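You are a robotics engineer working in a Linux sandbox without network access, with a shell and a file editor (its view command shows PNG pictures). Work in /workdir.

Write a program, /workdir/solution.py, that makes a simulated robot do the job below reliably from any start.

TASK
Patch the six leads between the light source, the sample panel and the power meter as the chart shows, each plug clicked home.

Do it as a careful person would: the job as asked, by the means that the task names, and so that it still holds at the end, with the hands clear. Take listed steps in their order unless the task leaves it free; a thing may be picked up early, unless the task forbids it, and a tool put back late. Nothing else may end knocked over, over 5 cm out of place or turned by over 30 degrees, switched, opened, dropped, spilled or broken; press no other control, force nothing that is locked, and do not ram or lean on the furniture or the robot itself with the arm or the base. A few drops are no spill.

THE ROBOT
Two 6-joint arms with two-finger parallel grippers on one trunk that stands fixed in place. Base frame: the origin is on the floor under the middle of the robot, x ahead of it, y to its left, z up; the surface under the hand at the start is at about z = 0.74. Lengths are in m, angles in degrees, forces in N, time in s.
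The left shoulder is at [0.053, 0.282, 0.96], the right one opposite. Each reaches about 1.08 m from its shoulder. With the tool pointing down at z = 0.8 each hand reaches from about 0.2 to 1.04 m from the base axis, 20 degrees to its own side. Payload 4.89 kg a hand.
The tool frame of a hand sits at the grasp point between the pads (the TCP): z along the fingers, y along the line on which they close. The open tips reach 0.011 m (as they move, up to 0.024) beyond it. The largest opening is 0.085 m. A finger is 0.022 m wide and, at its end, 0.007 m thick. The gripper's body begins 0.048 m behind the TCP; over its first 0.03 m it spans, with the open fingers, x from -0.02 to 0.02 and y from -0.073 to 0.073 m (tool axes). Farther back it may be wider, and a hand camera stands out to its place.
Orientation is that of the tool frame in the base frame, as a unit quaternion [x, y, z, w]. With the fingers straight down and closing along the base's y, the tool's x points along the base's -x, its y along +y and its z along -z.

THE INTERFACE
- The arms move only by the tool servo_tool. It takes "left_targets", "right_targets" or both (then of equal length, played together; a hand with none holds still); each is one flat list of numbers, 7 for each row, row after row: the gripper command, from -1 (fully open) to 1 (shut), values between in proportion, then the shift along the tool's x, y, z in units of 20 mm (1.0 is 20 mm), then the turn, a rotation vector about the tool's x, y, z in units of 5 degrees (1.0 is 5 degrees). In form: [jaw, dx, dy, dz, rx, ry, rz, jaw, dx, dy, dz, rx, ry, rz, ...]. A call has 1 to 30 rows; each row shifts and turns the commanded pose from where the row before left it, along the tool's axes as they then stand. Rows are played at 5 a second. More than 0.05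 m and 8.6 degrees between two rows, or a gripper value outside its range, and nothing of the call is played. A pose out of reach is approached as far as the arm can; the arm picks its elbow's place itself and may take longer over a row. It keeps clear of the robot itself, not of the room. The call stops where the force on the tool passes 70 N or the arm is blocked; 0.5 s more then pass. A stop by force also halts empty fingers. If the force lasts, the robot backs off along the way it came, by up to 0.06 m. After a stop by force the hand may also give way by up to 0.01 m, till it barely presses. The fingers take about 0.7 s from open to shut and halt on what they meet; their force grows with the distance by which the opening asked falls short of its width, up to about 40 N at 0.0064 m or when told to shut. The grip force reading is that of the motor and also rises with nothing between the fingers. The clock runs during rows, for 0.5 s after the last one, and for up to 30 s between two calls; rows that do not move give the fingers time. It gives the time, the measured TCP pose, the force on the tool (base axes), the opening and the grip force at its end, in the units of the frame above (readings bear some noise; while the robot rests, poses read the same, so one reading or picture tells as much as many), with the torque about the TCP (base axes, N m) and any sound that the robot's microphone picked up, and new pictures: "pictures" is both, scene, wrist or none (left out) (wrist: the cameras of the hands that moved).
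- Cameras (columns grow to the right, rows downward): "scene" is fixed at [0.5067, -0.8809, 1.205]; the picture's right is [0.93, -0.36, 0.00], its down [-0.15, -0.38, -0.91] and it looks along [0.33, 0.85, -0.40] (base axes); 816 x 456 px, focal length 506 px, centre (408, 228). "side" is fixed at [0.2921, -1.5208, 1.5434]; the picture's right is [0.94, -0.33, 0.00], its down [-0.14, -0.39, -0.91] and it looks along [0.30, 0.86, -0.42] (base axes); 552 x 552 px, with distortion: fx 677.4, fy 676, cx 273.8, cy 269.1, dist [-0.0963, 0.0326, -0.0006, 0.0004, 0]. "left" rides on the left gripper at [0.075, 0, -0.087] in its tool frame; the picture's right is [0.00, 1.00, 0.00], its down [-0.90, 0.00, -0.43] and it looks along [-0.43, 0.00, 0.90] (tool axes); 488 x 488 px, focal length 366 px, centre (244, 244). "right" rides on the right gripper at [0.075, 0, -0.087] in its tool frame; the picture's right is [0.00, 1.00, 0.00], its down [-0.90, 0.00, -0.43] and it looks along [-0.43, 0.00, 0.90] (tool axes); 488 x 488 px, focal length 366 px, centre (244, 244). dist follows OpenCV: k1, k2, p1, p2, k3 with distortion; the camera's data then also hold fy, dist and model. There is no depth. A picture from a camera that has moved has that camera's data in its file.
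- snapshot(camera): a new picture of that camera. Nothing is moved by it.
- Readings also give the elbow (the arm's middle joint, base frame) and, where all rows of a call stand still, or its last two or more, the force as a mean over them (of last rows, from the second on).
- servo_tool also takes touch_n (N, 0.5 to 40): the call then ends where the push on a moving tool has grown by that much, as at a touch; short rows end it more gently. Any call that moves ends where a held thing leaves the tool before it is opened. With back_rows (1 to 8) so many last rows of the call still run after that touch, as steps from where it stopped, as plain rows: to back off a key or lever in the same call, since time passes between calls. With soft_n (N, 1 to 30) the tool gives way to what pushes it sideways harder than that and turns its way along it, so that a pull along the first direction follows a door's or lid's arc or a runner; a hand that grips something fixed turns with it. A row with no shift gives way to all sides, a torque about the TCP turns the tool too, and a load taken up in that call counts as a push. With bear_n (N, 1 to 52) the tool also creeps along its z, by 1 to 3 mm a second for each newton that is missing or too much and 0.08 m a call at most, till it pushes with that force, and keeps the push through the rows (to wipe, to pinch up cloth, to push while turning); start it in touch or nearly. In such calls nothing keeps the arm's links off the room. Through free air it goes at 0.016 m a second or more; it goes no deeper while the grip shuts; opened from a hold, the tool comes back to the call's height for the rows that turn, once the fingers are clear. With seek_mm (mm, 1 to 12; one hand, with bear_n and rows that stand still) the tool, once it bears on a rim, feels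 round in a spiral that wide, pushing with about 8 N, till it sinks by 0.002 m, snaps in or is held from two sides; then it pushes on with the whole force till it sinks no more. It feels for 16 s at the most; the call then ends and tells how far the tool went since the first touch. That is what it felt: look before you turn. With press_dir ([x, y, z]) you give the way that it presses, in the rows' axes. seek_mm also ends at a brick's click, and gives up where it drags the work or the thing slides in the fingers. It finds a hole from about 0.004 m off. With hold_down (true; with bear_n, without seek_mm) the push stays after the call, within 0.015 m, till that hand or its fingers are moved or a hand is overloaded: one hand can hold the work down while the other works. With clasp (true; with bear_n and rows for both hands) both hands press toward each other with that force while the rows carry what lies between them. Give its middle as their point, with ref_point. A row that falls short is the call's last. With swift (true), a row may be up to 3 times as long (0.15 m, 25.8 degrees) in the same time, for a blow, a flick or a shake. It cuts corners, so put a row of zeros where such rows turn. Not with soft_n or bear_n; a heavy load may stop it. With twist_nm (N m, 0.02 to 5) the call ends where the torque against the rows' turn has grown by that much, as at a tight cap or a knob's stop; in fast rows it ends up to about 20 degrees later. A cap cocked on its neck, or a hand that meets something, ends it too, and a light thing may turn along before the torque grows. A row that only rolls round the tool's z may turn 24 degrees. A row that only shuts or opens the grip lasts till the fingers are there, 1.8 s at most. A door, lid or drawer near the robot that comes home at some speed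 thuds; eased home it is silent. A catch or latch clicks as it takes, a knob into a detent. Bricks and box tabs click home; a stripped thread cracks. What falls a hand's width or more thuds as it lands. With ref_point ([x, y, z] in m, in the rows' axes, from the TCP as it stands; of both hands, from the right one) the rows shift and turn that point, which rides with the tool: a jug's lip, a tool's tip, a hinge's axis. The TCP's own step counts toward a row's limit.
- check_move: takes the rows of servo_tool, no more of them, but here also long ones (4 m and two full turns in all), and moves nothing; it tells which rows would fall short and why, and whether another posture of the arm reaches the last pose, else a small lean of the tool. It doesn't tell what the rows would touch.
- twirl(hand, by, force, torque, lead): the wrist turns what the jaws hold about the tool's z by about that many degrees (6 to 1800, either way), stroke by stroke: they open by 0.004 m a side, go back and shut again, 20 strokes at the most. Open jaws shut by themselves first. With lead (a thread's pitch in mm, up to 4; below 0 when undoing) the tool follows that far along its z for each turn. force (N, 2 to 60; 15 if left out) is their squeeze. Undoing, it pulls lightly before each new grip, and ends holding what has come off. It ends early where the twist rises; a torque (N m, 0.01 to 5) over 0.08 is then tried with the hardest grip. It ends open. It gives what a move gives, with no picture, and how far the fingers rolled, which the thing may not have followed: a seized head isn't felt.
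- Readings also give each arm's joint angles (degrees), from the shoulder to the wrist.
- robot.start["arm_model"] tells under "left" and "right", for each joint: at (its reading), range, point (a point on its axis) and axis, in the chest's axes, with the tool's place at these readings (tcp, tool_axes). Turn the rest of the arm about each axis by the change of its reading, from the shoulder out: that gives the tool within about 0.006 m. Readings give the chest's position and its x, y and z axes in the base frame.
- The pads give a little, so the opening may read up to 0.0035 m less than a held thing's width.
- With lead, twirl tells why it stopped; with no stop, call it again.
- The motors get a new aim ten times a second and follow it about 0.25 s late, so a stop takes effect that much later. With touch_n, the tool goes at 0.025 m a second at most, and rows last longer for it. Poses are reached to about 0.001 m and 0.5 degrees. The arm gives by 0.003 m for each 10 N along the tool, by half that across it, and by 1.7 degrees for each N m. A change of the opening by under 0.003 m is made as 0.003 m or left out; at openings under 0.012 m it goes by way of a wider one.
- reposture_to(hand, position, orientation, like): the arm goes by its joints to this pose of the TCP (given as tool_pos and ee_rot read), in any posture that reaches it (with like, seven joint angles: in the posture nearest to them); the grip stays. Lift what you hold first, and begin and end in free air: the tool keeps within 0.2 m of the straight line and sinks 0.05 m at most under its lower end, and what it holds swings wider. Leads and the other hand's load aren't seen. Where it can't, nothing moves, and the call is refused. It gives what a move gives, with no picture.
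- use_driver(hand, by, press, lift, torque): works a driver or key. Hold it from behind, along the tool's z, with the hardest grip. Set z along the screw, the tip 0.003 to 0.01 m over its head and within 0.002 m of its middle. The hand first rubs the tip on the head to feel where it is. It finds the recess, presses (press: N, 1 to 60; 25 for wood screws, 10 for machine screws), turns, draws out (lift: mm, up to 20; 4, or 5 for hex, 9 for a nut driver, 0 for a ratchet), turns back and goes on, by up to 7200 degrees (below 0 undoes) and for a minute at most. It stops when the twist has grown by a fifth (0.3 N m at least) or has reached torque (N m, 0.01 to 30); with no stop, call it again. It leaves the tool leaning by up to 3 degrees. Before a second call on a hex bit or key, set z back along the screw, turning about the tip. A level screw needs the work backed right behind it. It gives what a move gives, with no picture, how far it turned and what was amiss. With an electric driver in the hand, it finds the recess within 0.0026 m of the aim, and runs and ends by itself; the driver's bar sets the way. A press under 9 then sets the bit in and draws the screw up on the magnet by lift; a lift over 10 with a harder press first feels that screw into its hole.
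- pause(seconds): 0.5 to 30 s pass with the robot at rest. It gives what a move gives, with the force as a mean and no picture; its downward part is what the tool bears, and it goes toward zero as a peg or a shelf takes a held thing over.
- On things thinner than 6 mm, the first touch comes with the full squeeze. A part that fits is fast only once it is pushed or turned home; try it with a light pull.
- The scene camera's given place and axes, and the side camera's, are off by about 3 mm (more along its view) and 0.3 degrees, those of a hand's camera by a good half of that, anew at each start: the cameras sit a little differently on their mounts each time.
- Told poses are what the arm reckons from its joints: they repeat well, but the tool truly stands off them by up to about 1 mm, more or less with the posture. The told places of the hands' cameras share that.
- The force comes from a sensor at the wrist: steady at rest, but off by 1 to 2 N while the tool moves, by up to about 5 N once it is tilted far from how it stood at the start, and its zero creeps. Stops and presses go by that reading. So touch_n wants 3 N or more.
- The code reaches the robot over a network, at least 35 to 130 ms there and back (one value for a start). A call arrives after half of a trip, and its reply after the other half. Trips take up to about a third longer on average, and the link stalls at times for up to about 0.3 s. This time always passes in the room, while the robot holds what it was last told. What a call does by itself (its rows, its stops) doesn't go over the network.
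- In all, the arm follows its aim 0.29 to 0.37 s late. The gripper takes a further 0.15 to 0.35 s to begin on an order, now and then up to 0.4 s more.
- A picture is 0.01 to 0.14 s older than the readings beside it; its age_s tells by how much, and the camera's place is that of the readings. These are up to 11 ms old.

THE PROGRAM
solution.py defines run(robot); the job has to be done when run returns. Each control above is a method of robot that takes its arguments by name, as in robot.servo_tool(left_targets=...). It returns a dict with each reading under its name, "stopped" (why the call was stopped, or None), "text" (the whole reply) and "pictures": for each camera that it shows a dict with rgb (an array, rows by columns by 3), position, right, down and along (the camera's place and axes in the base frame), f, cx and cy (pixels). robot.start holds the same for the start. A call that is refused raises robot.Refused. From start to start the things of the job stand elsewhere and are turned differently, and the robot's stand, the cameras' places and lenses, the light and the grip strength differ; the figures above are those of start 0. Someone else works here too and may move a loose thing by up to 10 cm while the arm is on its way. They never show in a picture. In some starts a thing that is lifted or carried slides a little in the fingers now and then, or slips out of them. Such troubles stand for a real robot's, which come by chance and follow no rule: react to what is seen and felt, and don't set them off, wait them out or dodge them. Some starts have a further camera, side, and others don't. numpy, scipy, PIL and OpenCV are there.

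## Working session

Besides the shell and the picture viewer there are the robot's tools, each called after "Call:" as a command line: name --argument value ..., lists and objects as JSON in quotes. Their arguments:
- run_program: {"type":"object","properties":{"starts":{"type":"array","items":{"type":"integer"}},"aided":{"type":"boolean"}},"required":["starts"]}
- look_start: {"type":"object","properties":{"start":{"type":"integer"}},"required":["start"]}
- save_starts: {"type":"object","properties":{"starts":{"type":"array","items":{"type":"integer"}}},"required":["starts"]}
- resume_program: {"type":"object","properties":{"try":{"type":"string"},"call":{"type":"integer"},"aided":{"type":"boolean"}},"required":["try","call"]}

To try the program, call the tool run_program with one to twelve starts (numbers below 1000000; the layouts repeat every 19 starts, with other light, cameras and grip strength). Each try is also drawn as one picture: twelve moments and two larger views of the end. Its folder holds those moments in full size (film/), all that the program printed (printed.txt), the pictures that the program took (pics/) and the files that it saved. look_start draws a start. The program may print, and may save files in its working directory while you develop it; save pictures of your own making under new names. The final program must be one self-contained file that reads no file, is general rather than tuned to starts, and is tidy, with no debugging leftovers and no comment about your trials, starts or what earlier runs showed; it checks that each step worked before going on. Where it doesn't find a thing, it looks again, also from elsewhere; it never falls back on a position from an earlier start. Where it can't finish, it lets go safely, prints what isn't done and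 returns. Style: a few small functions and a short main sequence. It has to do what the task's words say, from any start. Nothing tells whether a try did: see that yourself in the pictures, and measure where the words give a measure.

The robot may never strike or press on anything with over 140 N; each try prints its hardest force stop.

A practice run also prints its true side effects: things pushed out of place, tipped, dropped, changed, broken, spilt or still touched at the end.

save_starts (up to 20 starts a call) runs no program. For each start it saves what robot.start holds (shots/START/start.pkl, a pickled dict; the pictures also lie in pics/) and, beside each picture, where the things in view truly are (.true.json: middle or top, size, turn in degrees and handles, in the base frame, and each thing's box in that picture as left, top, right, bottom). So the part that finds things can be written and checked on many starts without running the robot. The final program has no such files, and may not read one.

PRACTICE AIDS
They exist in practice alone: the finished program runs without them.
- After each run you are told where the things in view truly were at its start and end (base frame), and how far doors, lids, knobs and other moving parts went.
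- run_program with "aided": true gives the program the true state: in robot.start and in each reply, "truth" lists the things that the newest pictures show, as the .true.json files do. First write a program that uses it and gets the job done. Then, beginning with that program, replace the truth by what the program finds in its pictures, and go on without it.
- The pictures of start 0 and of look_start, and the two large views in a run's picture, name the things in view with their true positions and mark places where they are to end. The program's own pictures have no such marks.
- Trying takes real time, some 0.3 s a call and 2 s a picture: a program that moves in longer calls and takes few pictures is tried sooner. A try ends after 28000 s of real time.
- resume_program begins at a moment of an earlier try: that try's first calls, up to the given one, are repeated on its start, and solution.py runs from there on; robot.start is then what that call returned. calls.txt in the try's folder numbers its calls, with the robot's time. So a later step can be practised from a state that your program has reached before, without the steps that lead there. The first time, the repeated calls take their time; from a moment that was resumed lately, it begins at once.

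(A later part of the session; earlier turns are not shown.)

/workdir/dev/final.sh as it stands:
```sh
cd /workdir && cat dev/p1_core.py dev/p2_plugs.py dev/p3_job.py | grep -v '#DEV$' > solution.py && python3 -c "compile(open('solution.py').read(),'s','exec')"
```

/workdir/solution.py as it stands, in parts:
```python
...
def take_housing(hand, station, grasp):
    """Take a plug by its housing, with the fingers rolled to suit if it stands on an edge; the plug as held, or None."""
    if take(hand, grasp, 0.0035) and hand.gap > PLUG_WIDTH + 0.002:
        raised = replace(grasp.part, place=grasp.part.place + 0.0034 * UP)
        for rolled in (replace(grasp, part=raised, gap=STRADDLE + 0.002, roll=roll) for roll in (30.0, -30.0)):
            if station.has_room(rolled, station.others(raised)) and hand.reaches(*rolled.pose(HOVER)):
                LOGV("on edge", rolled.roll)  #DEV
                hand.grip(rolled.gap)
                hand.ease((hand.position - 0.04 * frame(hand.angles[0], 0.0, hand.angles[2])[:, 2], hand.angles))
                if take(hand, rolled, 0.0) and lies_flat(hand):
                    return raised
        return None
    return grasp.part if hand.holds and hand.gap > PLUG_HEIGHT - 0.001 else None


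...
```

```bash
cd /workdir; sed -i 's/for roll in (30.0, -30.0))/for roll in (-30.0, 30.0))/' solution.py; grep -n "for roll in (" solution.py; cat runs/034_start152/log.txt | cut -c1-170 | head -60
```

```text
797:        for rolled in (replace(grasp, part=raised, gap=STRADDLE + 0.002, roll=roll) for roll in (-30.0, 30.0)):
  #1 t=1276.5 r n=1 p=[ 0.7142 -0.1001  1.1101] a=[-0.2  0.5  0.1] f=[-0.2  1.  -0.7] g=85.2    
  #2 t=1277.6 r n=2 p=[ 0.7147 -0.1002  1.1096] a=[-0.2  0.3  0.1] f=[-0.2  0.7 -0.5] g=85.2  PIC  
  #3 t=1279.3 r n=3 p=[ 0.7146 -0.1003  1.1105] a=[  0.3   0.2 -22.1] f=[-0.1  1.  -1.1] g=85.2    
  #4 t=1280.3 r n=2 p=[ 0.7147 -0.1004  1.1104] a=[  0.3   0.2 -22.1] f=[ 0.   1.  -1.2] g=85.2  PIC  
survey g(0.769,-0.456,-4,0.5)
JOB green Y right 0.0 -0.0
  #5 t=1284.0 r n=13 p=[ 0.7639 -0.4553  0.8343] a=[-4.2  9.5  0.2] f=[-0.5  1.1  0. ] g=18.8  PIC  
close (0.7707,-0.4527,-4.2,0.85,False)
grasp 0.0 -0.0
  #6 t=1285.6 r n=3 p=[ 0.7668 -0.4524  0.7859] a=[-4.1 10.3  0. ] f=[ 0.   1.7 -0.1] g=18.8    
  #7 t=1287.4 r n=1 p=[ 0.7663 -0.4522  0.7664] a=[-4.2  9.8  0.1] f=[-0.3  1.6 -0.1] g=18.8 {'touch_n': 4}  stopped in row 1 (right hand): TOUCH 
touch 1.1
  #8 t=1288.2 r n=1 p=[ 0.767  -0.4528  0.7681] a=[-4.3 10.1 -0.7] f=[-0.3  1.4 -0.5] g=18.8    
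  #9 t=1289.7 r n=1 p=[ 0.7668 -0.4526  0.7683] a=[-4.3 10.1 -0.7] f=[-0.8  1.4 -0.7] g=18.0    
gap 18.0
on edge 30.0
  #10 t=1291.0 r n=1 p=[ 0.7668 -0.4526  0.7683] a=[-4.3 10.1 -0.7] f=[-0.7  1.6 -0.7] g=21.6    
  #11 t=1293.3 r n=2 p=[ 0.7667 -0.4523  0.8086] a=[-4.3 10.1 -0.7] f=[-0.6  1.4 -0.9] g=21.6 {'touch_n': 9.0}   
  #12 t=1295.0 r n=5 p=[ 0.7625 -0.5047  0.8403] a=[-4.4 10.1 30.2] f=[-0.5  2.  -0.4] g=21.6    
  #13 t=1299.4 r n=2 p=[ 0.7661 -0.4635  0.7705] a=[-3.9 10.1 30.3] f=[-0.4  1.1  0.9] g=21.2 {'touch_n': 4}  stopped in row 2 (right hand): TOUCH 
touch -0.1
  #14 t=1300.2 r n=1 p=[ 0.7653 -0.4635  0.7707] a=[-4.4 10.  29.7] f=[-0.6  1.   2.1] g=21.2    
  #15 t=1301.5 r n=1 p=[ 0.765  -0.4634  0.7698] a=[-4.4 10.  29.7] f=[-1.   1.2  0.5] g=14.4    
gap 14.4
  #16 t=1305.4 r n=3 p=[ 0.7654 -0.4632  0.8498] a=[-4.4 10.  29.7] f=[-0.3  0.6 -0.9] g=14.4 {'touch_n': 9.0}   
  #17 t=1310.6 r n=4 p=[ 0.814  -0.3623  0.8503] a=[-0.6 10.1 -0.1] f=[-0.7  0.8 -0.5] g=14.4 {'touch_n': 9.0}   
  #18 t=1312.6 r n=1 p=[ 0.8395 -0.3615  0.8289] a=[-0.5 10.1  0. ] f=[-0.4  1.  -0.4] g=14.4 {'touch_n': 9.0}   
  #19 t=1313.6 r n=2 p=[ 0.8396 -0.3617  0.8289] a=[-0.6  9.6  0.2] f=[-0.1  1.3 -0.4] g=14.4  PIC  
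hold green [282.7 338.3] [-1.6481 -0.7692  0.3376] [0.1581 0.2213] foreign 0.000 blunt 0.00
  #20 t=1317.7 r n=16 p=[ 0.872  -0.3624  0.8109] a=[-0.1 10.4  0. ] f=[-1.6  0.9 -1. ] g=14.4 {'touch_n': 12}  stopped in row 16 (right hand): TOUCH 
fed 1.0
  #21 t=1325.8 r n=3 p=[ 0.8784 -0.3614  0.8115] a=[-0.2  9.1 -2.4] f=[-1.7  1.  -1.7] g=14.4 {'bear_n': 10, 'seek_mm': 4}  the right tool went since the first touch: [0.
sought 6.8
  #22 t=1327.3 r n=4 p=[ 0.8829 -0.3622  0.8109] a=[-0.5  9.4 -0.2] f=[-18.6   2.    2.3] g=14.4 {'touch_n': 40}  heard: snap snap
pushed Y snap 11.5
  #23 t=1328.2 r n=1 p=[ 0.8826 -0.3622  0.8106] a=[-0.6 10.  -0.2] f=[-1.   1.7 -1.3] g=14.4    
  #24 t=1329.5 r n=1 p=[ 0.8826 -0.3622  0.8106] a=[-0.6 10.1 -0.2] f=[-0.7  1.3 -0.5] g=21.2    
  #25 t=1332.1 r n=2 p=[ 0.8827 -0.3622  0.8607] a=[-0.6 10.1 -0.2] f=[-0.8  1.6 -1.1] g=21.2 {'touch_n': 9.0}   
  #26 t=1335.3 r n=2 p=[ 0.842  -0.3627  0.9091] a=[-0.6 10.1 -0.2] f=[-0.1  1.6 -1.5] g=21.2 {'touch_n': 9.0}   
  #27 t=1336.5 r n=2 p=[ 0.8419 -0.3626  0.9091] a=[-0.6 10.1 -0.2] f=[-0.4  1.6 -1.1] g=21.2  PIC  
  #28 t=1337.4 r n=1 p=[ 0.8419 -0.3626  0.9091] a=[-0.6 10.1 -0.2] f=[-0.5  1.5 -1. ] g=21.2 {'touch_n': 9.0}   
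  #29 t=1352.5 r n=11 p=[ 0.5803 -0.5812  1.0291] a=[0.1 0.2 0.3] f=[ 0.1  1.5 -0.4] g=21.2 {'touch_n': 9.0}   
  #30 t=1355.4 l n=11 p=[0.8355 0.1623 0.9061] a=[ 0.2 25.   0.3] f=[1.9 1.  0.4] g=85.2  PIC  
inspect A 0.05
inspect B -0.03
inspect C 0.1
  #31 t=1357.7 l n=7 p=[ 0.8347 -0.0338  0.9064] a=[-0.4 25.1 -0.3] f=[2.1 0.9 0.2] g=85.2  PIC  
inspect 1 IN -0.26
inspect 1 OUT -0.28
inspect 2 IN -0.43
  #32 t=1358.8 l n=1 p=[ 0.8348 -0.0336  0.9065] a=[-0.3 25.1 -0.3] f=[1.8 0.5 0.3] g=85.2 {'touch_n': 9.0}   
  #33 t=1380.8 l n=16 p=[0.5791 0.4189 1.0309] a=[ 0.1 -0.1  0. ] f=[1.3 0.5 0.2] g=85.2 {'touch_n': 9.0}   
  #34 t=1384.1 r n=13 p=[ 0.8346 -0.1659  0.904 ] a=[ 0.2 25.  -0.2] f=[-1.2  2.6 -1.3] g=85.2  PIC  
inspect 2 OUT -0.19
inspect 3 IN 0.14
inspect 3 OUT -0.29
  #35 t=1386.4 r n=7 p=[ 0.835  -0.3624  0.9066] a=[-0.2 25.1  0. ] f=[-1.2  2.7 -0.3] g=85.2  PIC  
inspect X -0.35
inspect Y -0.47
inspect Z -0.49
```

Call:
resume_program --try "033_start152" --call 433 --aided true

```text
start 152: the program ran to its end; ended at 1417 s after 45 calls; force stops 0; side effects: none; picture: runs/035_start152/film.png
truly, at the start (base frame, m): yellow test lead middle [0.669, 0.237, 0.742]; yellow test plug middle [0.682, 0.036, 0.745], turned -172.0 degrees; yellow test plug middle [0.705, 0.105, 0.745], turned -172.0 degrees; orange test lead middle [0.804, -0.302, 0.743]; orange test plug middle [0.814, -0.108, 0.745], turned -8.0 degrees; orange test plug middle [0.837, -0.177, 0.745], turned -8.0 degrees; purple test lead middle [0.878, 0.256, 0.742]; purple test plug middle [0.831, 0.064, 0.745], turned 170.0 degrees; purple test plug middle [0.874, 0.123, 0.745], turned 170.0 degrees; green test lead middle [0.789, -0.448, 0.742];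 green test plug middle [0.751, -0.252, 0.745], turned 7.0 degrees; green test plug middle [0.791, -0.313, 0.745], turned 7.0 degrees; red test lead middle [0.76, 0.072, 0.742]; red test plug middle [0.69, -0.115, 0.745], turned 164.0 degrees; red test plug middle [0.739, -0.061, 0.745], turned 164.0 degrees; blue test lead middle [0.672, -0.422, 0.742]
truly, at the end (base frame, m): yellow test lead middle [0.738, 0.079, 0.755]; yellow test plug middle [0.886, -0.078, 0.786], turned -90.0 degrees; yellow test plug middle [0.886, 0.206, 0.786], turned -90.0 degrees; orange test lead middle [0.762, 0.008, 0.757]; orange test plug middle [0.886, 0.161, 0.786], turned -90.0 degrees; orange test plug middle [0.886, 0.01, 0.786], turned -90.0 degrees; purple test lead middle [0.846, 0.062, 0.78]; purple test plug middle [0.885, -0.166, 0.786], turned -92.0 degrees; purple test plug middle [0.886, 0.118, 0.786], turned -90.0 degrees; green test lead middle [0.806, -0.204, 0.766]; green test plug middle [0.886, -0.034, 0.786], turned -90.0 degrees; green test plug middle [0.885, -0.362, 0.786], turned -90.0 degrees; red test lead middle [0.75, -0.226, 0.754]; red test plug middle [0.885, -0.406, 0.786], turned -90.0 degrees; red test plug middle [0.885, -0.122, 0.786], turned -90.0 degrees; blue test lead middle [0.805, -0.286, 0.777]
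[]
```

```bash
cd /workdir; cat runs/035_start152/log.txt | cut -c1-170 | head -42
```

```text
  #1 t=1276.5 r n=1 p=[ 0.7143 -0.0999  1.1101] a=[-0.2  0.5  0.1] f=[-0.3  0.6 -0.7] g=85.2    
  #2 t=1277.6 r n=2 p=[ 0.7148 -0.1001  1.1096] a=[-0.2  0.3  0.1] f=[-0.2  0.7 -0.5] g=85.2  PIC  
  #3 t=1280.0 r n=3 p=[ 0.7145 -0.1015  1.1095] a=[  0.5   0.  -22.3] f=[-0.3  0.9 -0.9] g=85.2    
  #4 t=1281.9 r n=2 p=[ 0.7149 -0.1003  1.1101] a=[  0.3   0.2 -22.3] f=[ 0.   1.3 -1.1] g=85.2  PIC  
survey g(0.769,-0.456,-4,0.4)
JOB green Y right 0.0 -0.0
  #5 t=1285.5 r n=13 p=[ 0.7634 -0.455   0.8336] a=[-4.3  9.5 -0.1] f=[-0.3  1.3 -0.5] g=18.8  PIC  
close (0.7709,-0.4526,-4.5,0.85,False)
grasp 0.0 -0.0
  #6 t=1286.9 r n=3 p=[ 0.7678 -0.4523  0.7856] a=[-4.7 10.2  0.3] f=[-0.4  1.7 -0.4] g=18.8    
  #7 t=1288.7 r n=1 p=[ 0.7663 -0.4519  0.7664] a=[-4.7 10.1  0.2] f=[-0.3  1.5  0. ] g=18.8 {'touch_n': 4}  stopped in row 1 (right hand): TOUCH 
touch 1.1
  #8 t=1289.6 r n=1 p=[ 0.7668 -0.4532  0.7684] a=[-4.2 10.  -0.3] f=[-0.8  1.7 -0.6] g=18.8    
  #9 t=1291.0 r n=1 p=[ 0.7668 -0.4531  0.7684] a=[-4.2 10.  -0.3] f=[-0.7  1.5 -0.5] g=18.0    
gap 18.0
on edge -30.0
  #10 t=1292.3 r n=1 p=[ 0.7668 -0.4531  0.7685] a=[-4.2 10.  -0.3] f=[-0.5  1.6 -0.5] g=21.2    
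  #11 t=1294.6 r n=2 p=[ 0.7669 -0.4527  0.8087] a=[-4.2 10.  -0.3] f=[-0.1  1.1 -1.3] g=21.2 {'touch_n': 9.0}   
  #12 t=1296.2 r n=5 p=[ 0.7706 -0.3999  0.8406] a=[ -4.7   9.9 -29.9] f=[ 0.2  1.  -1.5] g=21.2    
  #13 t=1300.5 r n=2 p=[ 0.7686 -0.4413  0.7708] a=[ -4.7   9.9 -29.9] f=[ 0.2  1.4 -0.7] g=21.2 {'touch_n': 4}  stopped in row 2 (right hand): TOUCH 
touch 0.2
  #14 t=1301.4 r n=1 p=[ 0.7675 -0.441   0.7705] a=[ -4.2   9.9 -29.9] f=[0.8 0.8 1.2] g=21.2    
  #15 t=1302.8 r n=1 p=[ 0.7674 -0.4415  0.7715] a=[ -4.1   9.9 -30.1] f=[0.4 0.7 2.5] g=11.6    
gap 11.6
on edge 30.0
  #16 t=1304.1 r n=1 p=[ 0.7669 -0.4413  0.7703] a=[ -4.1   9.9 -30.2] f=[-0.2  0.2  0.5] g=20.8    
  #17 t=1306.4 r n=2 p=[ 0.7679 -0.4216  0.8042] a=[ -4.1   9.9 -30.1] f=[ 0.   1.2 -1.4] g=20.8 {'touch_n': 9.0}   
  #18 t=1308.9 r n=9 p=[ 0.7625 -0.5036  0.8408] a=[-4.7  9.9 30. ] f=[-0.7  0.9  0. ] g=20.8    
  #19 t=1313.1 r n=2 p=[ 0.7668 -0.4628  0.7706] a=[-4.7  9.9 30. ] f=[-0.5  0.7  0. ] g=20.8 {'touch_n': 4}  stopped in row 2 (right hand): TOUCH 
touch -0.0
  #20 t=1314.0 r n=1 p=[ 0.7661 -0.4638  0.7702] a=[-4.  10.6 30. ] f=[-0.8  1.6  1. ] g=20.8    
  #21 t=1315.3 r n=1 p=[ 0.766  -0.464   0.7695] a=[-4.  10.6 29.9] f=[-0.4  0.5  0.6] g=14.4    
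gap 14.4
  #22 t=1319.2 r n=3 p=[ 0.7661 -0.4646  0.8504] a=[-4.  10.6 30. ] f=[-0.5  1.1 -1.2] g=14.4 {'touch_n': 9.0}   
  #23 t=1324.4 r n=4 p=[ 0.8151 -0.3617  0.849 ] a=[-0.9 10.6 -0.1] f=[-0.4  1.4 -0.7] g=14.4 {'touch_n': 9.0}   
  #24 t=1326.4 r n=1 p=[ 0.84   -0.3613  0.8292] a=[-0.4 10.6 -0.1] f=[-0.3  1.4 -0.8] g=14.4 {'touch_n': 9.0}   
  #25 t=1327.4 r n=2 p=[ 0.84   -0.3614  0.8294] a=[-0.4 10.6 -0.1] f=[-0.6  1.6 -0.5] g=14.4  PIC  
hold green [281.3 336.9] [-1.5193 -0.7131  0.2178] [0.1512 0.198 ] foreign 0.000 blunt 0.00
  #26 t=1331.5 r n=16 p=[ 0.8734 -0.3622  0.8106] a=[-0.5 10.4  0. ] f=[-0.8  1.2 -1.8] g=14.4 {'touch_n': 12}  stopped in row 16 (right hand): TOUCH 
fed 1.5
  #27 t=1339.9 r n=3 p=[ 0.8801 -0.361   0.8113] a=[-0.3  8.7 -2.7] f=[-2.8  0.9 -1.6] g=14.4 {'bear_n': 10, 'seek_mm': 4}  the right tool went since the first touch: [0.
sought 7.5
```

```bash
cd /workdir; sh dev/final.sh; grep -n -i "LOG\|#DEV\|truth\|open(" solution.py; grep -n "for roll in (" solution.py; wc solution.py; python3 -m pyflakes solution.py 2>&1 | head; awk 'length>125' solution.py | wc -l; cp solution.py dev/v11/solution.py; md5sum solution.py
```

```text
273:    dark = grey < 0.6 * cv2.morphologyEx(grey, cv2.MORPH_CLOSE, np.ones((45, 45)))
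274:    dark = cv2.morphologyEx(dark.astype(np.uint8), cv2.MORPH_CLOSE, np.ones((2, 2)))
308:    mark = value < 0.5 * cv2.morphologyEx(value, cv2.MORPH_CLOSE, np.ones((15, 15)))
312:        line = cv2.morphologyEx((colour > 0.7).astype(np.uint8), cv2.MORPH_OPEN, np.ones((7, 1)))
381:        ground = cv2.morphologyEx(rgb.min(2), cv2.MORPH_CLOSE, np.ones((35, 35)))
788:        for rolled in (replace(grasp, part=raised, gap=STRADDLE + 0.002, roll=roll) for roll in (30.0, -30.0)):
 1175  7150 59342 solution.py
python3.13: No module named pyflakes
0
a7efb9bdd673192f7c4fe91762748903  solution.py
```

Call:
run_program --starts '[304,305,306,307,308,309,310,311,312,313,314,315]' --aided false

```text
start 304: the program ran to its end; ended at 1128 s after 353 calls; force stops 0; side effects: none; picture: runs/036_start304/film.png
truly, at the start (base frame, m): yellow test lead middle [0.669, 0.237, 0.742]; yellow test plug middle [0.682, 0.036, 0.745], turned -172.0 degrees; yellow test plug middle [0.705, 0.105, 0.745], turned -172.0 degrees; orange test lead middle [0.804, -0.302, 0.743]; orange test plug middle [0.814, -0.108, 0.745], turned -8.0 degrees; orange test plug middle [0.837, -0.177, 0.745], turned -8.0 degrees; purple test lead middle [0.878, 0.256, 0.742]; purple test plug middle [0.831, 0.064, 0.745], turned 170.0 degrees; purple test plug middle [0.874, 0.123, 0.745], turned 170.0 degrees; green test lead middle [0.789, -0.448, 0.742]; green test plug middle [0.751, -0.252, 0.745], turned 7.0 degrees; green test plug middle [0.791, -0.313, 0.745], turned 7.0 degrees; red test lead middle [0.76, 0.072, 0.742]; red test plug middle [0.69, -0.115, 0.745], turned 164.0 degrees; red test plug middle [0.739, -0.061, 0.745], turned 164.0 degrees; blue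 test lead middle [0.672, -0.422, 0.742]
truly, at the end (base frame, m): yellow test lead middle [0.739, 0.08, 0.754]; yellow test plug middle [0.886, -0.078, 0.786], turned -90.0 degrees; yellow test plug middle [0.886, 0.206, 0.786], turned -90.0 degrees; orange test lead middle [0.801, -0.012, 0.755]; orange test plug middle [0.886, 0.161, 0.786], turned -90.0 degrees; orange test plug middle [0.886, 0.01, 0.786], turned -90.0 degrees; purple test lead middle [0.809, 0.056, 0.759]; purple test plug middle [0.885, -0.166, 0.786], turned -91.0 degrees; purple test plug middle [0.886, 0.118, 0.786], turned -90.0 degrees; green test lead middle [0.749, -0.219, 0.756]; green test plug middle [0.886, -0.034, 0.786], turned -90.0 degrees; green test plug middle [0.885, -0.362, 0.786], turned -90.0 degrees; red test lead middle [0.744, -0.243, 0.755]; red test plug middle [0.885, -0.406, 0.786], turned -91.0 degrees; red test plug middle [0.886, -0.122, 0.786], turned -90.0 degrees; blue test lead middle [0.726, -0.271, 0.754]
All six leads are patched.

start 305: the program ran to its end; ended at 1128 s after 357 calls; force stops 0; side effects: none; picture: runs/036_start305/film.png
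truly, at the start (base frame, m): yellow test lead middle [0.677, 0.296, 0.742]; yellow test plug middle [0.627, 0.096, 0.745], turned 172.0 degrees; yellow test plug middle [0.672, 0.165, 0.745], turned 173.0 degrees; orange test lead middle [0.705, -0.241, 0.744]; orange test plug middle [0.781, -0.069, 0.745], turned -28.0 degrees; orange test plug middle [0.779, -0.141, 0.745], turned -28.0 degrees; purple test lead middle [0.796, 0.255, 0.742]; purple test plug middle [0.782, 0.058, 0.745], turned 180.0 degrees; purple test plug middle [0.814, 0.123, 0.745], turned 180.0 degrees; green test lead middle [0.729, -0.324, 0.742]; green test plug middle [0.672, -0.133, 0.745], turned 12.0 degrees; green test plug middle [0.717, -0.19, 0.745], turned 12.0 degrees; red test lead middle [0.69, 0.232, 0.743]; red test plug middle [0.702, 0.039, 0.745], turned -171.0 degrees; red test plug middle [0.726, 0.095, 0.745], turned -172.0 degrees; blue test lead middle [0.69, -0.427, 0.742]
truly, at the end (base frame, m): yellow test lead middle [0.758, 0.041, 0.77]; yellow test plug middle [0.835, -0.029, 0.786], turned -90.0 degrees; yellow test plug middle [0.836, 0.255, 0.786], turned -89.0 degrees; orange test lead middle [0.757, 0.04, 0.769]; orange test plug middle [0.836, 0.211, 0.786], turned -89.0 degrees; orange test plug middle [0.836, 0.06, 0.786], turned -90.0 degrees; purple test lead middle [0.754, -0.043, 0.781]; purple test plug middle [0.835, -0.117, 0.786], turned -88.0 degrees; purple test plug middle [0.836, 0.167, 0.786], turned -89.0 degrees; green test lead middle [0.709, -0.166, 0.755]; green test plug middle [0.836, 0.016, 0.786], turned -90.0 degrees; green test plug middle [0.835, -0.312, 0.786], turned -90.0 degrees; red test lead middle [0.752,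 -0.136, 0.764]; red test plug middle [0.835, -0.356, 0.786], turned -90.0 degrees; red test plug middle [0.835, -0.072, 0.786], turned -91.0 degrees; blue test lead middle [0.694, -0.277, 0.751]
Freeing the right hand: the cable is taut or the plug is lost
All six leads are patched.

start 306: the program ran to its end; ended at 983 s after 316 calls; force stops 0; side effects: none; picture: runs/036_start306/film.png
truly, at the start (base frame, m): yellow test lead middle [0.661, 0.162, 0.742]; yellow test plug middle [0.623, -0.035, 0.745], turned 173.0 degrees; yellow test plug middle [0.663, 0.025, 0.745], turned 173.0 degrees; orange test lead middle [0.774, -0.401, 0.742]; orange test plug middle [0.821, -0.212, 0.745], turned -35.0 degrees; orange test plug middle [0.811, -0.283, 0.745], turned -35.0 degrees; purple test lead middle [0.77, 0.08, 0.742]; purple test plug middle [0.732, -0.114, 0.745], turned 174.0 degrees; purple test plug middle [0.771, -0.053, 0.745], turned 174.0 degrees; green test lead middle [0.667, -0.464, 0.742]; green test plug middle [0.711, -0.27, 0.745], turned -17.0 degrees; green test plug middle [0.723, -0.341, 0.745], turned -17.0 degrees; red test lead middle [0.732, 0.24, 0.742]; red test plug middle [0.718, 0.041, 0.745], turned -180.0 degrees; red test plug middle [0.75, 0.106, 0.745], turned -180.0 degrees; blue test lead middle [0.629, -0.382, 0.742]
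truly, at the end (base frame, m): yellow test lead middle [0.689, 0.081, 0.754]; yellow test plug middle [0.836, -0.078, 0.786], turned -90.0 degrees; yellow test plug middle [0.836, 0.205, 0.786], turned -90.0 degrees; orange test lead middle [0.722, 0.011, 0.75]; orange test plug middle [0.836, 0.161, 0.786], turned -90.0 degrees; orange test plug middle [0.836, 0.01, 0.786], turned -90.0 degrees; purple test lead middle [0.79, -0.01, 0.762]; purple test plug middle [0.835, -0.166, 0.786], turned -90.0 degrees; purple test plug middle [0.836, 0.118, 0.786], turned -90.0 degrees; green test lead middle [0.699, -0.217, 0.755]; green test plug middle [0.835, -0.034, 0.786], turned -90.0 degrees; green test plug middle [0.835, -0.363, 0.786], turned -90.0 degrees; red test lead middle [0.69, -0.246, 0.756]; red test plug middle [0.835, -0.407, 0.786], turned -90.0 degrees; red test plug middle [0.835, -0.122, 0.786], turned -90.0 degrees; blue test lead middle [0.678, -0.295, 0.754]
All six leads are patched.

start 307: the program ran to its end; ended at 1662 s after 529 calls; force stops 0; side effects: none; picture: runs/036_start307/film.png
truly, at the start (base frame, m): yellow test lead middle [0.565, 0.094, 0.662]; yellow test plug middle [0.628, -0.044, 0.745], turned -159.0 degrees; yellow test plug middle [0.627, 0.031, 0.746], turned -137.0 degrees; orange test lead middle [0.763, -0.52, 0.742]; orange test plug middle [0.794, -0.325, 0.745], turned -13.0 degrees; orange test plug middle [0.81, -0.395, 0.745], turned -13.0 degrees; purple test lead middle [0.769, 0.085, 0.742]; purple test plug middle [0.772, -0.112, 0.745], turned -165.0 degrees; purple test plug middle [0.786, -0.041, 0.745], turned -165.0 degrees; green test lead middle [0.699, -0.424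, 0.742]; green test plug middle [0.712, -0.225, 0.745], turned -19.0 degrees; green test plug middle [0.721, -0.297, 0.745], turned -19.0 degrees; red test lead middle [0.724, 0.116, 0.742]; red test plug middle [0.703, -0.082, 0.745], turned 178.0 degrees; red test plug middle [0.737, -0.018, 0.745], turned 178.0 degrees; blue test lead middle [0.607, -0.465, 0.741]
truly, at the end (base frame, m): yellow test lead middle [0.735, -0.053, 0.76]; yellow test plug middle [0.835, -0.127, 0.785], turned -91.0 degrees; yellow test plug middle [0.836, 0.156, 0.786], turned -90.0 degrees; orange test lead middle [0.755, -0.052, 0.764]; orange test plug middle [0.835, -0.04, 0.786], turned -89.0 degrees; orange test plug middle [0.835, 0.111, 0.786], turned -89.0 degrees; purple test lead middle [0.788, -0.009, 0.752]; purple test plug middle [0.835, -0.216, 0.785], turned -90.0 degrees; purple test plug middle [0.836, 0.068, 0.786], turned -89.0 degrees; green test lead middle [0.705, -0.266, 0.755]; green test plug middle [0.835, -0.084, 0.786], turned -90.0 degrees; green test plug middle [0.835, -0.412, 0.786], turned -91.0 degrees; red test lead middle [0.728, -0.268, 0.762]; red test plug middle [0.835, -0.172, 0.786], turned -90.0 degrees; red test plug middle [0.835, -0.456, 0.786], turned -90.0 degrees; blue test lead middle [0.7, -0.279, 0.755]
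Freeing the right hand: the cable is taut or the plug is lost
All six leads are patched.

start 308: the program ran to its end; ended at 1043 s after 349 calls; force stops 0; side effects: none; picture: runs/036_start308/film.png
truly, at the start (base frame, m): yellow test lead middle [0.688, 0.266, 0.742]; yellow test plug middle [0.67, 0.065, 0.745], turned 179.0 degrees; yellow test plug middle [0.703, 0.129, 0.745], turned 179.0 degrees; orange test lead middle [0.834, -0.287, 0.745]; orange test plug middle [0.85, -0.094, 0.745], turned -7.0 degrees; orange test plug middle [0.874, -0.162, 0.745], turned -7.0 degrees; purple test lead middle [0.84, 0.154, 0.742]; purple test plug middle [0.793, -0.028, 0.745], turned 155.0 degrees; purple test plug middle [0.85, 0.017, 0.745], turned 155.0 degrees; green test lead middle [0.86, -0.446, 0.742]; green test plug middle [0.83, -0.249, 0.745], turned 5.0 degrees; green test plug middle [0.867, -0.311, 0.745], turned 5.0 degrees; red test lead middle [0.746, 0.258, 0.742]; red test plug middle [0.744, 0.059, 0.745], turned -177.0 degrees; red test plug middle [0.772, 0.126, 0.745], turned -177.0 degrees; blue test lead middle [0.628, -0.36, 0.702]
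truly, at the end (base frame, m): yellow test lead middle [0.737, 0.073, 0.754]; yellow test plug middle [0.886, -0.078, 0.786], turned -90.0 degrees; yellow test plug middle [0.886, 0.205, 0.786], turned -90.0 degrees; orange test lead middle [0.834, 0.027, 0.767]; orange test plug middle [0.886, 0.161, 0.786], turned -90.0 degrees; orange test plug middle [0.885, 0.01, 0.786], turned -90.0 degrees; purple test lead middle [0.772, -0.033, 0.758]; purple test plug middle [0.885, -0.166, 0.786], turned -90.0 degrees; purple test plug middle [0.886, 0.117, 0.786], turned -90.0 degrees; green test lead middle [0.751, -0.215, 0.753]; green test plug middle [0.886, -0.034, 0.786], turned -90.0 degrees; green test plug middle [0.885, -0.362, 0.786], turned -90.0 degrees; red test lead middle [0.813, -0.175, 0.774]; red test plug middle [0.885, -0.406, 0.786], turned -90.0 degrees; red test plug middle [0.886, -0.122, 0.786], turned -90.0 degrees; blue test lead middle [0.735, -0.313, 0.754]
All six leads are patched.

start 309: the program ran to its end; ended at 1394 s after 456 calls; force stops 0; side effects: none; picture: runs/036_start309/film.png
truly, at the start (base frame, m): yellow test lead middle [0.669, 0.296, 0.743]; yellow test plug middle [0.646, 0.096, 0.745], turned 177.0 degrees; yellow test plug middle [0.682, 0.159, 0.745], turned 176.0 degrees; orange test lead middle [0.705, -0.352, 0.743]; orange test plug middle [0.796, -0.178, 0.745], turned -31.0 degrees; orange test plug middle [0.791, -0.249, 0.745], turned -32.0 degrees; purple test lead middle [0.767, 0.179, 0.742]; purple test plug middle [0.742, -0.017, 0.745], turned -177.0 degrees; purple test plug middle [0.771, 0.049, 0.745], turned -177.0 degrees; green test lead middle [0.741,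 -0.226, 0.744]; green test plug middle [0.645, -0.057, 0.745], turned 26.0 degrees; green test plug middle [0.702, -0.102, 0.745], turned 26.0 degrees; red test lead middle [0.699, 0.214, 0.742]; red test plug middle [0.708, 0.015, 0.745], turned -173.0 degrees; red test plug middle [0.733, 0.084, 0.745], turned -173.0 degrees; blue test lead middle [0.619, -0.381, 0.742]
truly, at the end (base frame, m): yellow test lead middle [0.703, 0.074, 0.759]; yellow test plug middle [0.836, -0.029, 0.786], turned -90.0 degrees; yellow test plug middle [0.836, 0.256, 0.786], turned -90.0 degrees; orange test lead middle [0.728, 0.056, 0.754]; orange test plug middle [0.836, 0.059, 0.786], turned -90.0 degrees; orange test plug middle [0.836, 0.211, 0.786], turned -89.0 degrees; purple test lead middle [0.75, 0.093, 0.752]; purple test plug middle [0.835, -0.116, 0.786], turned -90.0 degrees; purple test plug middle [0.836, 0.167, 0.786], turned -90.0 degrees; green test lead middle [0.746, -0.192, 0.758]; green test plug middle [0.835, -0.312, 0.786], turned -90.0 degrees; green test plug middle [0.835, 0.015, 0.786], turned -89.0 degrees; red test lead middle [0.689, -0.191, 0.757]; red test plug middle [0.835, -0.356, 0.786], turned -90.0 degrees; red test plug middle [0.836, -0.072, 0.786], turned -90.0 degrees; blue test lead middle [0.726, -0.259, 0.754]
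All six leads are patched.

start 310: the program ran to its end; ended at 1073 s after 351 calls; force stops 0; side effects: none; picture: runs/036_start310/film.png
truly, at the start (base frame, m): yellow test lead middle [0.687, 0.118, 0.742]; yellow test plug middle [0.665, -0.082, 0.745], turned 178.0 degrees; yellow test plug middle [0.699, -0.019, 0.745], turned 178.0 degrees; orange test lead middle [0.801, -0.39, 0.742]; orange test plug middle [0.783, -0.193, 0.745], turned 1.0 degrees; orange test plug middle [0.816, -0.257, 0.745], turned 1.0 degrees; purple test lead middle [0.827, 0.128, 0.742]; purple test plug middle [0.817, -0.069, 0.745], turned -179.0 degrees; purple test plug middle [0.848, -0.004, 0.745], turned -179.0 degrees; green test lead middle [0.737, -0.417, 0.742]; green test plug middle [0.7, -0.221, 0.745], turned -5.0 degrees; green test plug middle [0.726, -0.289, 0.745], turned -5.0 degrees; red test lead middle [0.799, 0.016, 0.744]; red test plug middle [0.827, -0.167, 0.745], turned 173.0 degrees; red test plug middle [0.866, -0.106, 0.745], turned 173.0 degrees; blue test lead middle [0.683, -0.544, 0.742]
truly, at the end (base frame, m): yellow test lead middle [0.739, -0.019, 0.757]; yellow test plug middle [0.886, -0.178, 0.786], turned -90.0 degrees; yellow test plug middle [0.886, 0.106, 0.786], turned -90.0 degrees; orange test lead middle [0.77, -0.098, 0.756]; orange test plug middle [0.885, 0.062, 0.786], turned -89.0 degrees; orange test plug middle [0.886, -0.09, 0.786], turned -90.0 degrees; purple test lead middle [0.755, -0.087, 0.753]; purple test plug middle [0.886, -0.266, 0.786], turned -90.0 degrees; purple test plug middle [0.885, 0.018, 0.786], turned -90.0 degrees; green test lead middle [0.753, -0.315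, 0.755]; green test plug middle [0.886, -0.134, 0.786], turned -90.0 degrees; green test plug middle [0.886, -0.462, 0.786], turned -90.0 degrees; red test lead middle [0.82, -0.315, 0.761]; red test plug middle [0.885, -0.222, 0.786], turned -90.0 degrees; red test plug middle [0.886, -0.506, 0.786], turned -90.0 degrees; blue test lead middle [0.745, -0.428, 0.753]
All six leads are patched.

start 311: the program ran to its end; ended at 911 s after 285 calls; force stops 0; side effects: none; picture: runs/036_start311/film.png
truly, at the start (base frame, m): yellow test lead middle [0.641, 0.339, 0.742]; yellow test plug middle [0.627, 0.139, 0.745], turned 180.0 degrees; yellow test plug middle [0.659, 0.204, 0.745], turned 180.0 degrees; orange test lead middle [0.809, -0.27, 0.742]; orange test plug middle [0.784, -0.074, 0.745], turned 3.0 degrees; orange test plug middle [0.82, -0.137, 0.745], turned 3.0 degrees; purple test lead middle [0.802, 0.228, 0.742]; purple test plug middle [0.76, 0.041, 0.745], turned 164.0 degrees; purple test plug middle [0.808, 0.095, 0.745], turned 164.0 degrees; green test lead middle [0.727, -0.232, 0.742]; green test plug middle [0.682, -0.038, 0.745], turned 9.0 degrees; green test plug middle [0.724, -0.097, 0.745], turned 9.0 degrees; red test lead middle [0.738, 0.306, 0.742]; red test plug middle [0.709, 0.108, 0.745], turned 176.0 degrees; red test plug middle [0.746, 0.171, 0.745], turned 176.0 degrees; blue test lead middle [0.598, -0.347, 0.738]
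truly, at the end (base frame, m): yellow test lead middle [0.688, 0.173, 0.754]; yellow test plug middle [0.836, 0.022, 0.786], turned -90.0 degrees; yellow test plug middle [0.836, 0.306, 0.786], turned -90.0 degrees; orange test lead middle [0.777, 0.116, 0.757]; orange test plug middle [0.835, 0.11, 0.786], turned -90.0 degrees; orange test plug middle [0.836, 0.262, 0.786], turned -90.0 degrees; purple test lead middle [0.71, 0.124, 0.754]; purple test plug middle [0.836, -0.066, 0.786], turned -90.0 degrees; purple test plug middle [0.835, 0.218, 0.786], turned -90.0 degrees; green test lead middle [0.704, -0.11, 0.756]; green test plug middle [0.836, 0.066, 0.786], turned -90.0 degrees; green test plug middle [0.836, -0.262, 0.786], turned -90.0 degrees; red test lead middle [0.691, -0.145, 0.756]; red test plug middle [0.836, -0.306, 0.786], turned -90.0 degrees; red test plug middle [0.836, -0.022, 0.786], turned -90.0 degrees; blue test lead middle [0.69, -0.222, 0.754]
All six leads are patched.

start 312: the program ran to its end; ended at 1014 s after 332 calls; force stops 0; side effects: none; picture: runs/036_start312/film.png
truly, at the start (base frame, m): yellow test lead middle [0.565, 0.04, 0.662]; yellow test plug middle [0.627, -0.098, 0.745], turned -159.0 degrees; yellow test plug middle [0.627, -0.022, 0.746], turned -136.0 degrees; orange test lead middle [0.794, -0.344, 0.742]; orange test plug middle [0.763, -0.158, 0.745], turned 20.0 degrees; orange test plug middle [0.815, -0.208, 0.745], turned 20.0 degrees; purple test lead middle [0.717, 0.11, 0.742]; purple test plug middle [0.795, -0.072, 0.745], turned -153.0 degrees; purple test plug middle [0.794, 0.001, 0.745], turned -153.0 degrees; green test lead middle [0.697, -0.392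, 0.742]; green test plug middle [0.71, -0.197, 0.745], turned -25.0 degrees; green test plug middle [0.711, -0.269, 0.745], turned -25.0 degrees; red test lead middle [0.65, 0.191, 0.742]; red test plug middle [0.735, 0.01, 0.745], turned -151.0 degrees; red test plug middle [0.731, 0.083, 0.745], turned -151.0 degrees; blue test lead middle [0.648, -0.43, 0.742]
truly, at the end (base frame, m): yellow test lead middle [0.703, 0.056, 0.752]; yellow test plug middle [0.836, -0.078, 0.786], turned -90.0 degrees; yellow test plug middle [0.836, 0.205, 0.786], turned -90.0 degrees; orange test lead middle [0.73, 0.003, 0.757]; orange test plug middle [0.836, 0.01, 0.786], turned -90.0 degrees; orange test plug middle [0.836, 0.161, 0.786], turned -90.0 degrees; purple test lead middle [0.713, 0.0, 0.753]; purple test plug middle [0.835, -0.166, 0.786], turned -90.0 degrees; purple test plug middle [0.836, 0.117, 0.786], turned -90.0 degrees; green test lead middle [0.701, -0.22, 0.757]; green test plug middle [0.836, -0.034, 0.786], turned -90.0 degrees; green test plug middle [0.835, -0.362, 0.786], turned -90.0 degrees; red test lead middle [0.751, -0.18, 0.767]; red test plug middle [0.835, -0.406, 0.786], turned -90.0 degrees; red test plug middle [0.836, -0.122, 0.786], turned -90.0 degrees; blue test lead middle [0.676, -0.263, 0.753]
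All six leads are patched.

start 313: the program ran to its end; ended at 930 s after 305 calls; force stops 0; side effects: none; picture: runs/036_start313/film.png
truly, at the start (base frame, m): yellow test lead middle [0.591, -0.072, 0.689]; yellow test plug middle [0.621, -0.19, 0.745], turned 172.0 degrees; yellow test plug middle [0.661, -0.13, 0.745], turned 172.0 degrees; orange test lead middle [0.703, -0.528, 0.743]; orange test plug middle [0.777, -0.346, 0.745], turned -27.0 degrees; orange test plug middle [0.776, -0.415, 0.745], turned -27.0 degrees; purple test lead middle [0.684, 0.11, 0.743]; purple test plug middle [0.792, -0.055, 0.745], turned -144.0 degrees; purple test plug middle [0.78, 0.016, 0.745], turned -147.0 degrees; green test lead middle [0.771, -0.379, 0.742]; green test plug middle [0.773, -0.183, 0.745], turned -3.0 degrees; green test plug middle [0.801, -0.25, 0.745], turned -3.0 degrees; red test lead middle [0.716, 0.144, 0.742]; red test plug middle [0.669, -0.051, 0.745], turned 171.0 degrees; red test plug middle [0.711, 0.01, 0.745], turned 175.0 degrees; blue test lead middle [0.656, -0.56, 0.743]
truly, at the end (base frame, m): yellow test lead middle [0.696, -0.053, 0.767]; yellow test plug middle [0.835, -0.178, 0.786], turned -90.0 degrees; yellow test plug middle [0.835, 0.106, 0.786], turned -90.0 degrees; orange test lead middle [0.759, -0.118, 0.766]; orange test plug middle [0.835, 0.061, 0.786], turned -89.0 degrees; orange test plug middle [0.835, -0.09, 0.786], turned -90.0 degrees; purple test lead middle [0.712, -0.076, 0.753]; purple test plug middle [0.835, -0.266, 0.786], turned -90.0 degrees; purple test plug middle [0.836, 0.017, 0.786], turned -90.0 degrees; green test lead middle [0.721, -0.34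, 0.754]; green test plug middle [0.835, -0.134, 0.786], turned -90.0 degrees; green test plug middle [0.835, -0.462, 0.786], turned -91.0 degrees; red test lead middle [0.691, -0.346, 0.756]; red test plug middle [0.835, -0.506, 0.786], turned -90.0 degrees; red test plug middle [0.835, -0.222, 0.786], turned -90.0 degrees; blue test lead middle [0.782, -0.294, 0.754]
All six leads are patched.

start 314: the program ran to its end; ended at 960 s after 317 calls; force stops 0; side effects: none; picture: runs/036_start314/film.png
truly, at the start (base frame, m): yellow test lead middle [0.626, 0.14, 0.742]; yellow test plug middle [0.613, -0.061, 0.745], turned -180.0 degrees; yellow test plug middle [0.645, 0.004, 0.745], turned -180.0 degrees; orange test lead middle [0.708, -0.379, 0.742]; orange test plug middle [0.763, -0.195, 0.745], turned -18.0 degrees; orange test plug middle [0.774, -0.259, 0.745], turned -21.0 degrees; purple test lead middle [0.765, 0.103, 0.742]; purple test plug middle [0.808, -0.09, 0.745], turned -164.0 degrees; purple test plug middle [0.82, -0.019, 0.745], turned -164.0 degrees; green test lead middle [0.626, -0.289, 0.742]; green test plug middle [0.655, -0.092, 0.745], turned -12.0 degrees; green test plug middle [0.672, -0.162, 0.745], turned -12.0 degrees; red test lead middle [0.696, 0.189, 0.742]; red test plug middle [0.726, -0.008, 0.745], turned -167.0 degrees; red test plug middle [0.743, 0.062, 0.745], turned -167.0 degrees; blue test lead middle [0.663, -0.462, 0.742]
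truly, at the end (base frame, m): yellow test lead middle [0.687, 0.063, 0.755]; yellow test plug middle [0.836, -0.079, 0.786], turned -90.0 degrees; yellow test plug middle [0.836, 0.206, 0.786], turned -90.0 degrees; orange test lead middle [0.693, 0.038, 0.756]; orange test plug middle [0.836, 0.161, 0.786], turned -90.0 degrees; orange test plug middle [0.835, 0.01, 0.786], turned -90.0 degrees; purple test lead middle [0.726, -0.033, 0.758]; purple test plug middle [0.835, -0.166, 0.786], turned -90.0 degrees; purple test plug middle [0.835, 0.117, 0.786], turned -89.0 degrees; green test lead middle [0.701, -0.215, 0.755]; green test plug middle [0.836, -0.034, 0.786], turned -90.0 degrees; green test plug middle [0.835, -0.362, 0.786], turned -90.0 degrees; red test lead middle [0.759, -0.178, 0.773]; red test plug middle [0.835, -0.406, 0.786], turned -90.0 degrees; red test plug middle [0.835, -0.122, 0.786], turned -91.0 degrees; blue test lead middle [0.699, -0.335, 0.753]
All six leads are patched.

start 315: the program ran to its end; ended at 1546 s after 479 calls; force stops 0; side effects: none; picture: runs/036_start315/film.png
truly, at the start (base frame, m): yellow test lead middle [0.665, 0.138, 0.742]; yellow test plug middle [0.669, -0.063, 0.745], turned -175.0 degrees; yellow test plug middle [0.695, 0.004, 0.745], turned -175.0 degrees; orange test lead middle [0.785, -0.371, 0.742]; orange test plug middle [0.846, -0.184, 0.745], turned -24.0 degrees; orange test plug middle [0.85, -0.255, 0.745], turned -23.0 degrees; purple test lead middle [0.847, 0.092, 0.743]; purple test plug middle [0.818, -0.095, 0.745], turned 167.0 degrees; purple test plug middle [0.864, -0.039, 0.745], turned 167.0 degrees; green test lead middle [0.773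, -0.414, 0.743]; green test plug middle [0.761, -0.214, 0.745], turned -1.0 degrees; green test plug middle [0.79, -0.284, 0.745], turned -7.0 degrees; red test lead middle [0.79, 0.006, 0.742]; red test plug middle [0.683, -0.162, 0.745], turned 151.0 degrees; red test plug middle [0.742, -0.12, 0.745], turned 151.0 degrees; blue test lead middle [0.712, -0.477, 0.742]
truly, at the end (base frame, m): yellow test lead middle [0.736, -0.03, 0.755]; yellow test plug middle [0.886, -0.178, 0.786], turned -90.0 degrees; yellow test plug middle [0.886, 0.106, 0.786], turned -90.0 degrees; orange test lead middle [0.791, -0.107, 0.76]; orange test plug middle [0.885, -0.09, 0.786], turned -89.0 degrees; orange test plug middle [0.885, 0.061, 0.786], turned -88.0 degrees; purple test lead middle [0.754, -0.097, 0.751]; purple test plug middle [0.885, -0.266, 0.785], turned -90.0 degrees; purple test plug middle [0.885, 0.018, 0.786], turned -90.0 degrees; green test lead middle [0.766, -0.292, 0.756]; green test plug middle [0.886, -0.134, 0.786], turned -90.0 degrees; green test plug middle [0.885, -0.462, 0.785], turned -90.0 degrees; red test lead middle [0.777, -0.295, 0.759]; red test plug middle [0.886, -0.506, 0.786], turned -90.0 degrees; red test plug middle [0.886, -0.222, 0.786], turned -90.0 degrees; blue test lead middle [0.745, -0.428, 0.752]
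Freeing the right hand: stopped in row 2 (right hand): the held thing left the tool; the commanded pose is now the measured one
Freeing the right hand: stopped in row 2 (right hand): the held thing left the tool; the commanded pose is now the measured one
All six leads are patched.
```

```bash
cd /workdir; ls runs/036_start304/pics | tail -8; cat > dev/ends.py <<'E'
"""ends.py PREFIX out: last two wrist pictures of each run"""
import sys,glob,os
from PIL import Image, ImageDraw
runs=sorted(glob.glob(f'/workdir/runs/{sys.argv[1]}_*'))
a,b=int(sys.argv[3]),int(sys.argv[4])
runs=runs[a:b]
W,H=400,250
im=Image.new('RGB',(W*4,H*((len(runs)+1)//2)),'white')
for k,r in enumerate(runs):
    pics=sorted(p for p in glob.glob(r+'/pics/*') if p.endswith(('left.png','right.png','left.jpg','right.jpg')))[-2:]
    for j,p in enumerate(pics):
        t=Image.open(p).convert('RGB').rotate(180).crop((44,100,444,350))
        ImageDraw.Draw(t).text((3,3),os.path.basename(r)+' '+os.path.basename(p),fill='red')
        im.paste(t,(W*((k%2)*2+j),H*(k//2)))
im.save(sys.argv[2])
E
python3 dev/ends.py 036 dev/a.png 0 6; python3 dev/ends.py 036 dev/b.png 6 12
```

```text
397_left.json
397_left.png
398_left.json
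398_left.png
402_right.json
402_right.png
403_right.json
403_right.png
```

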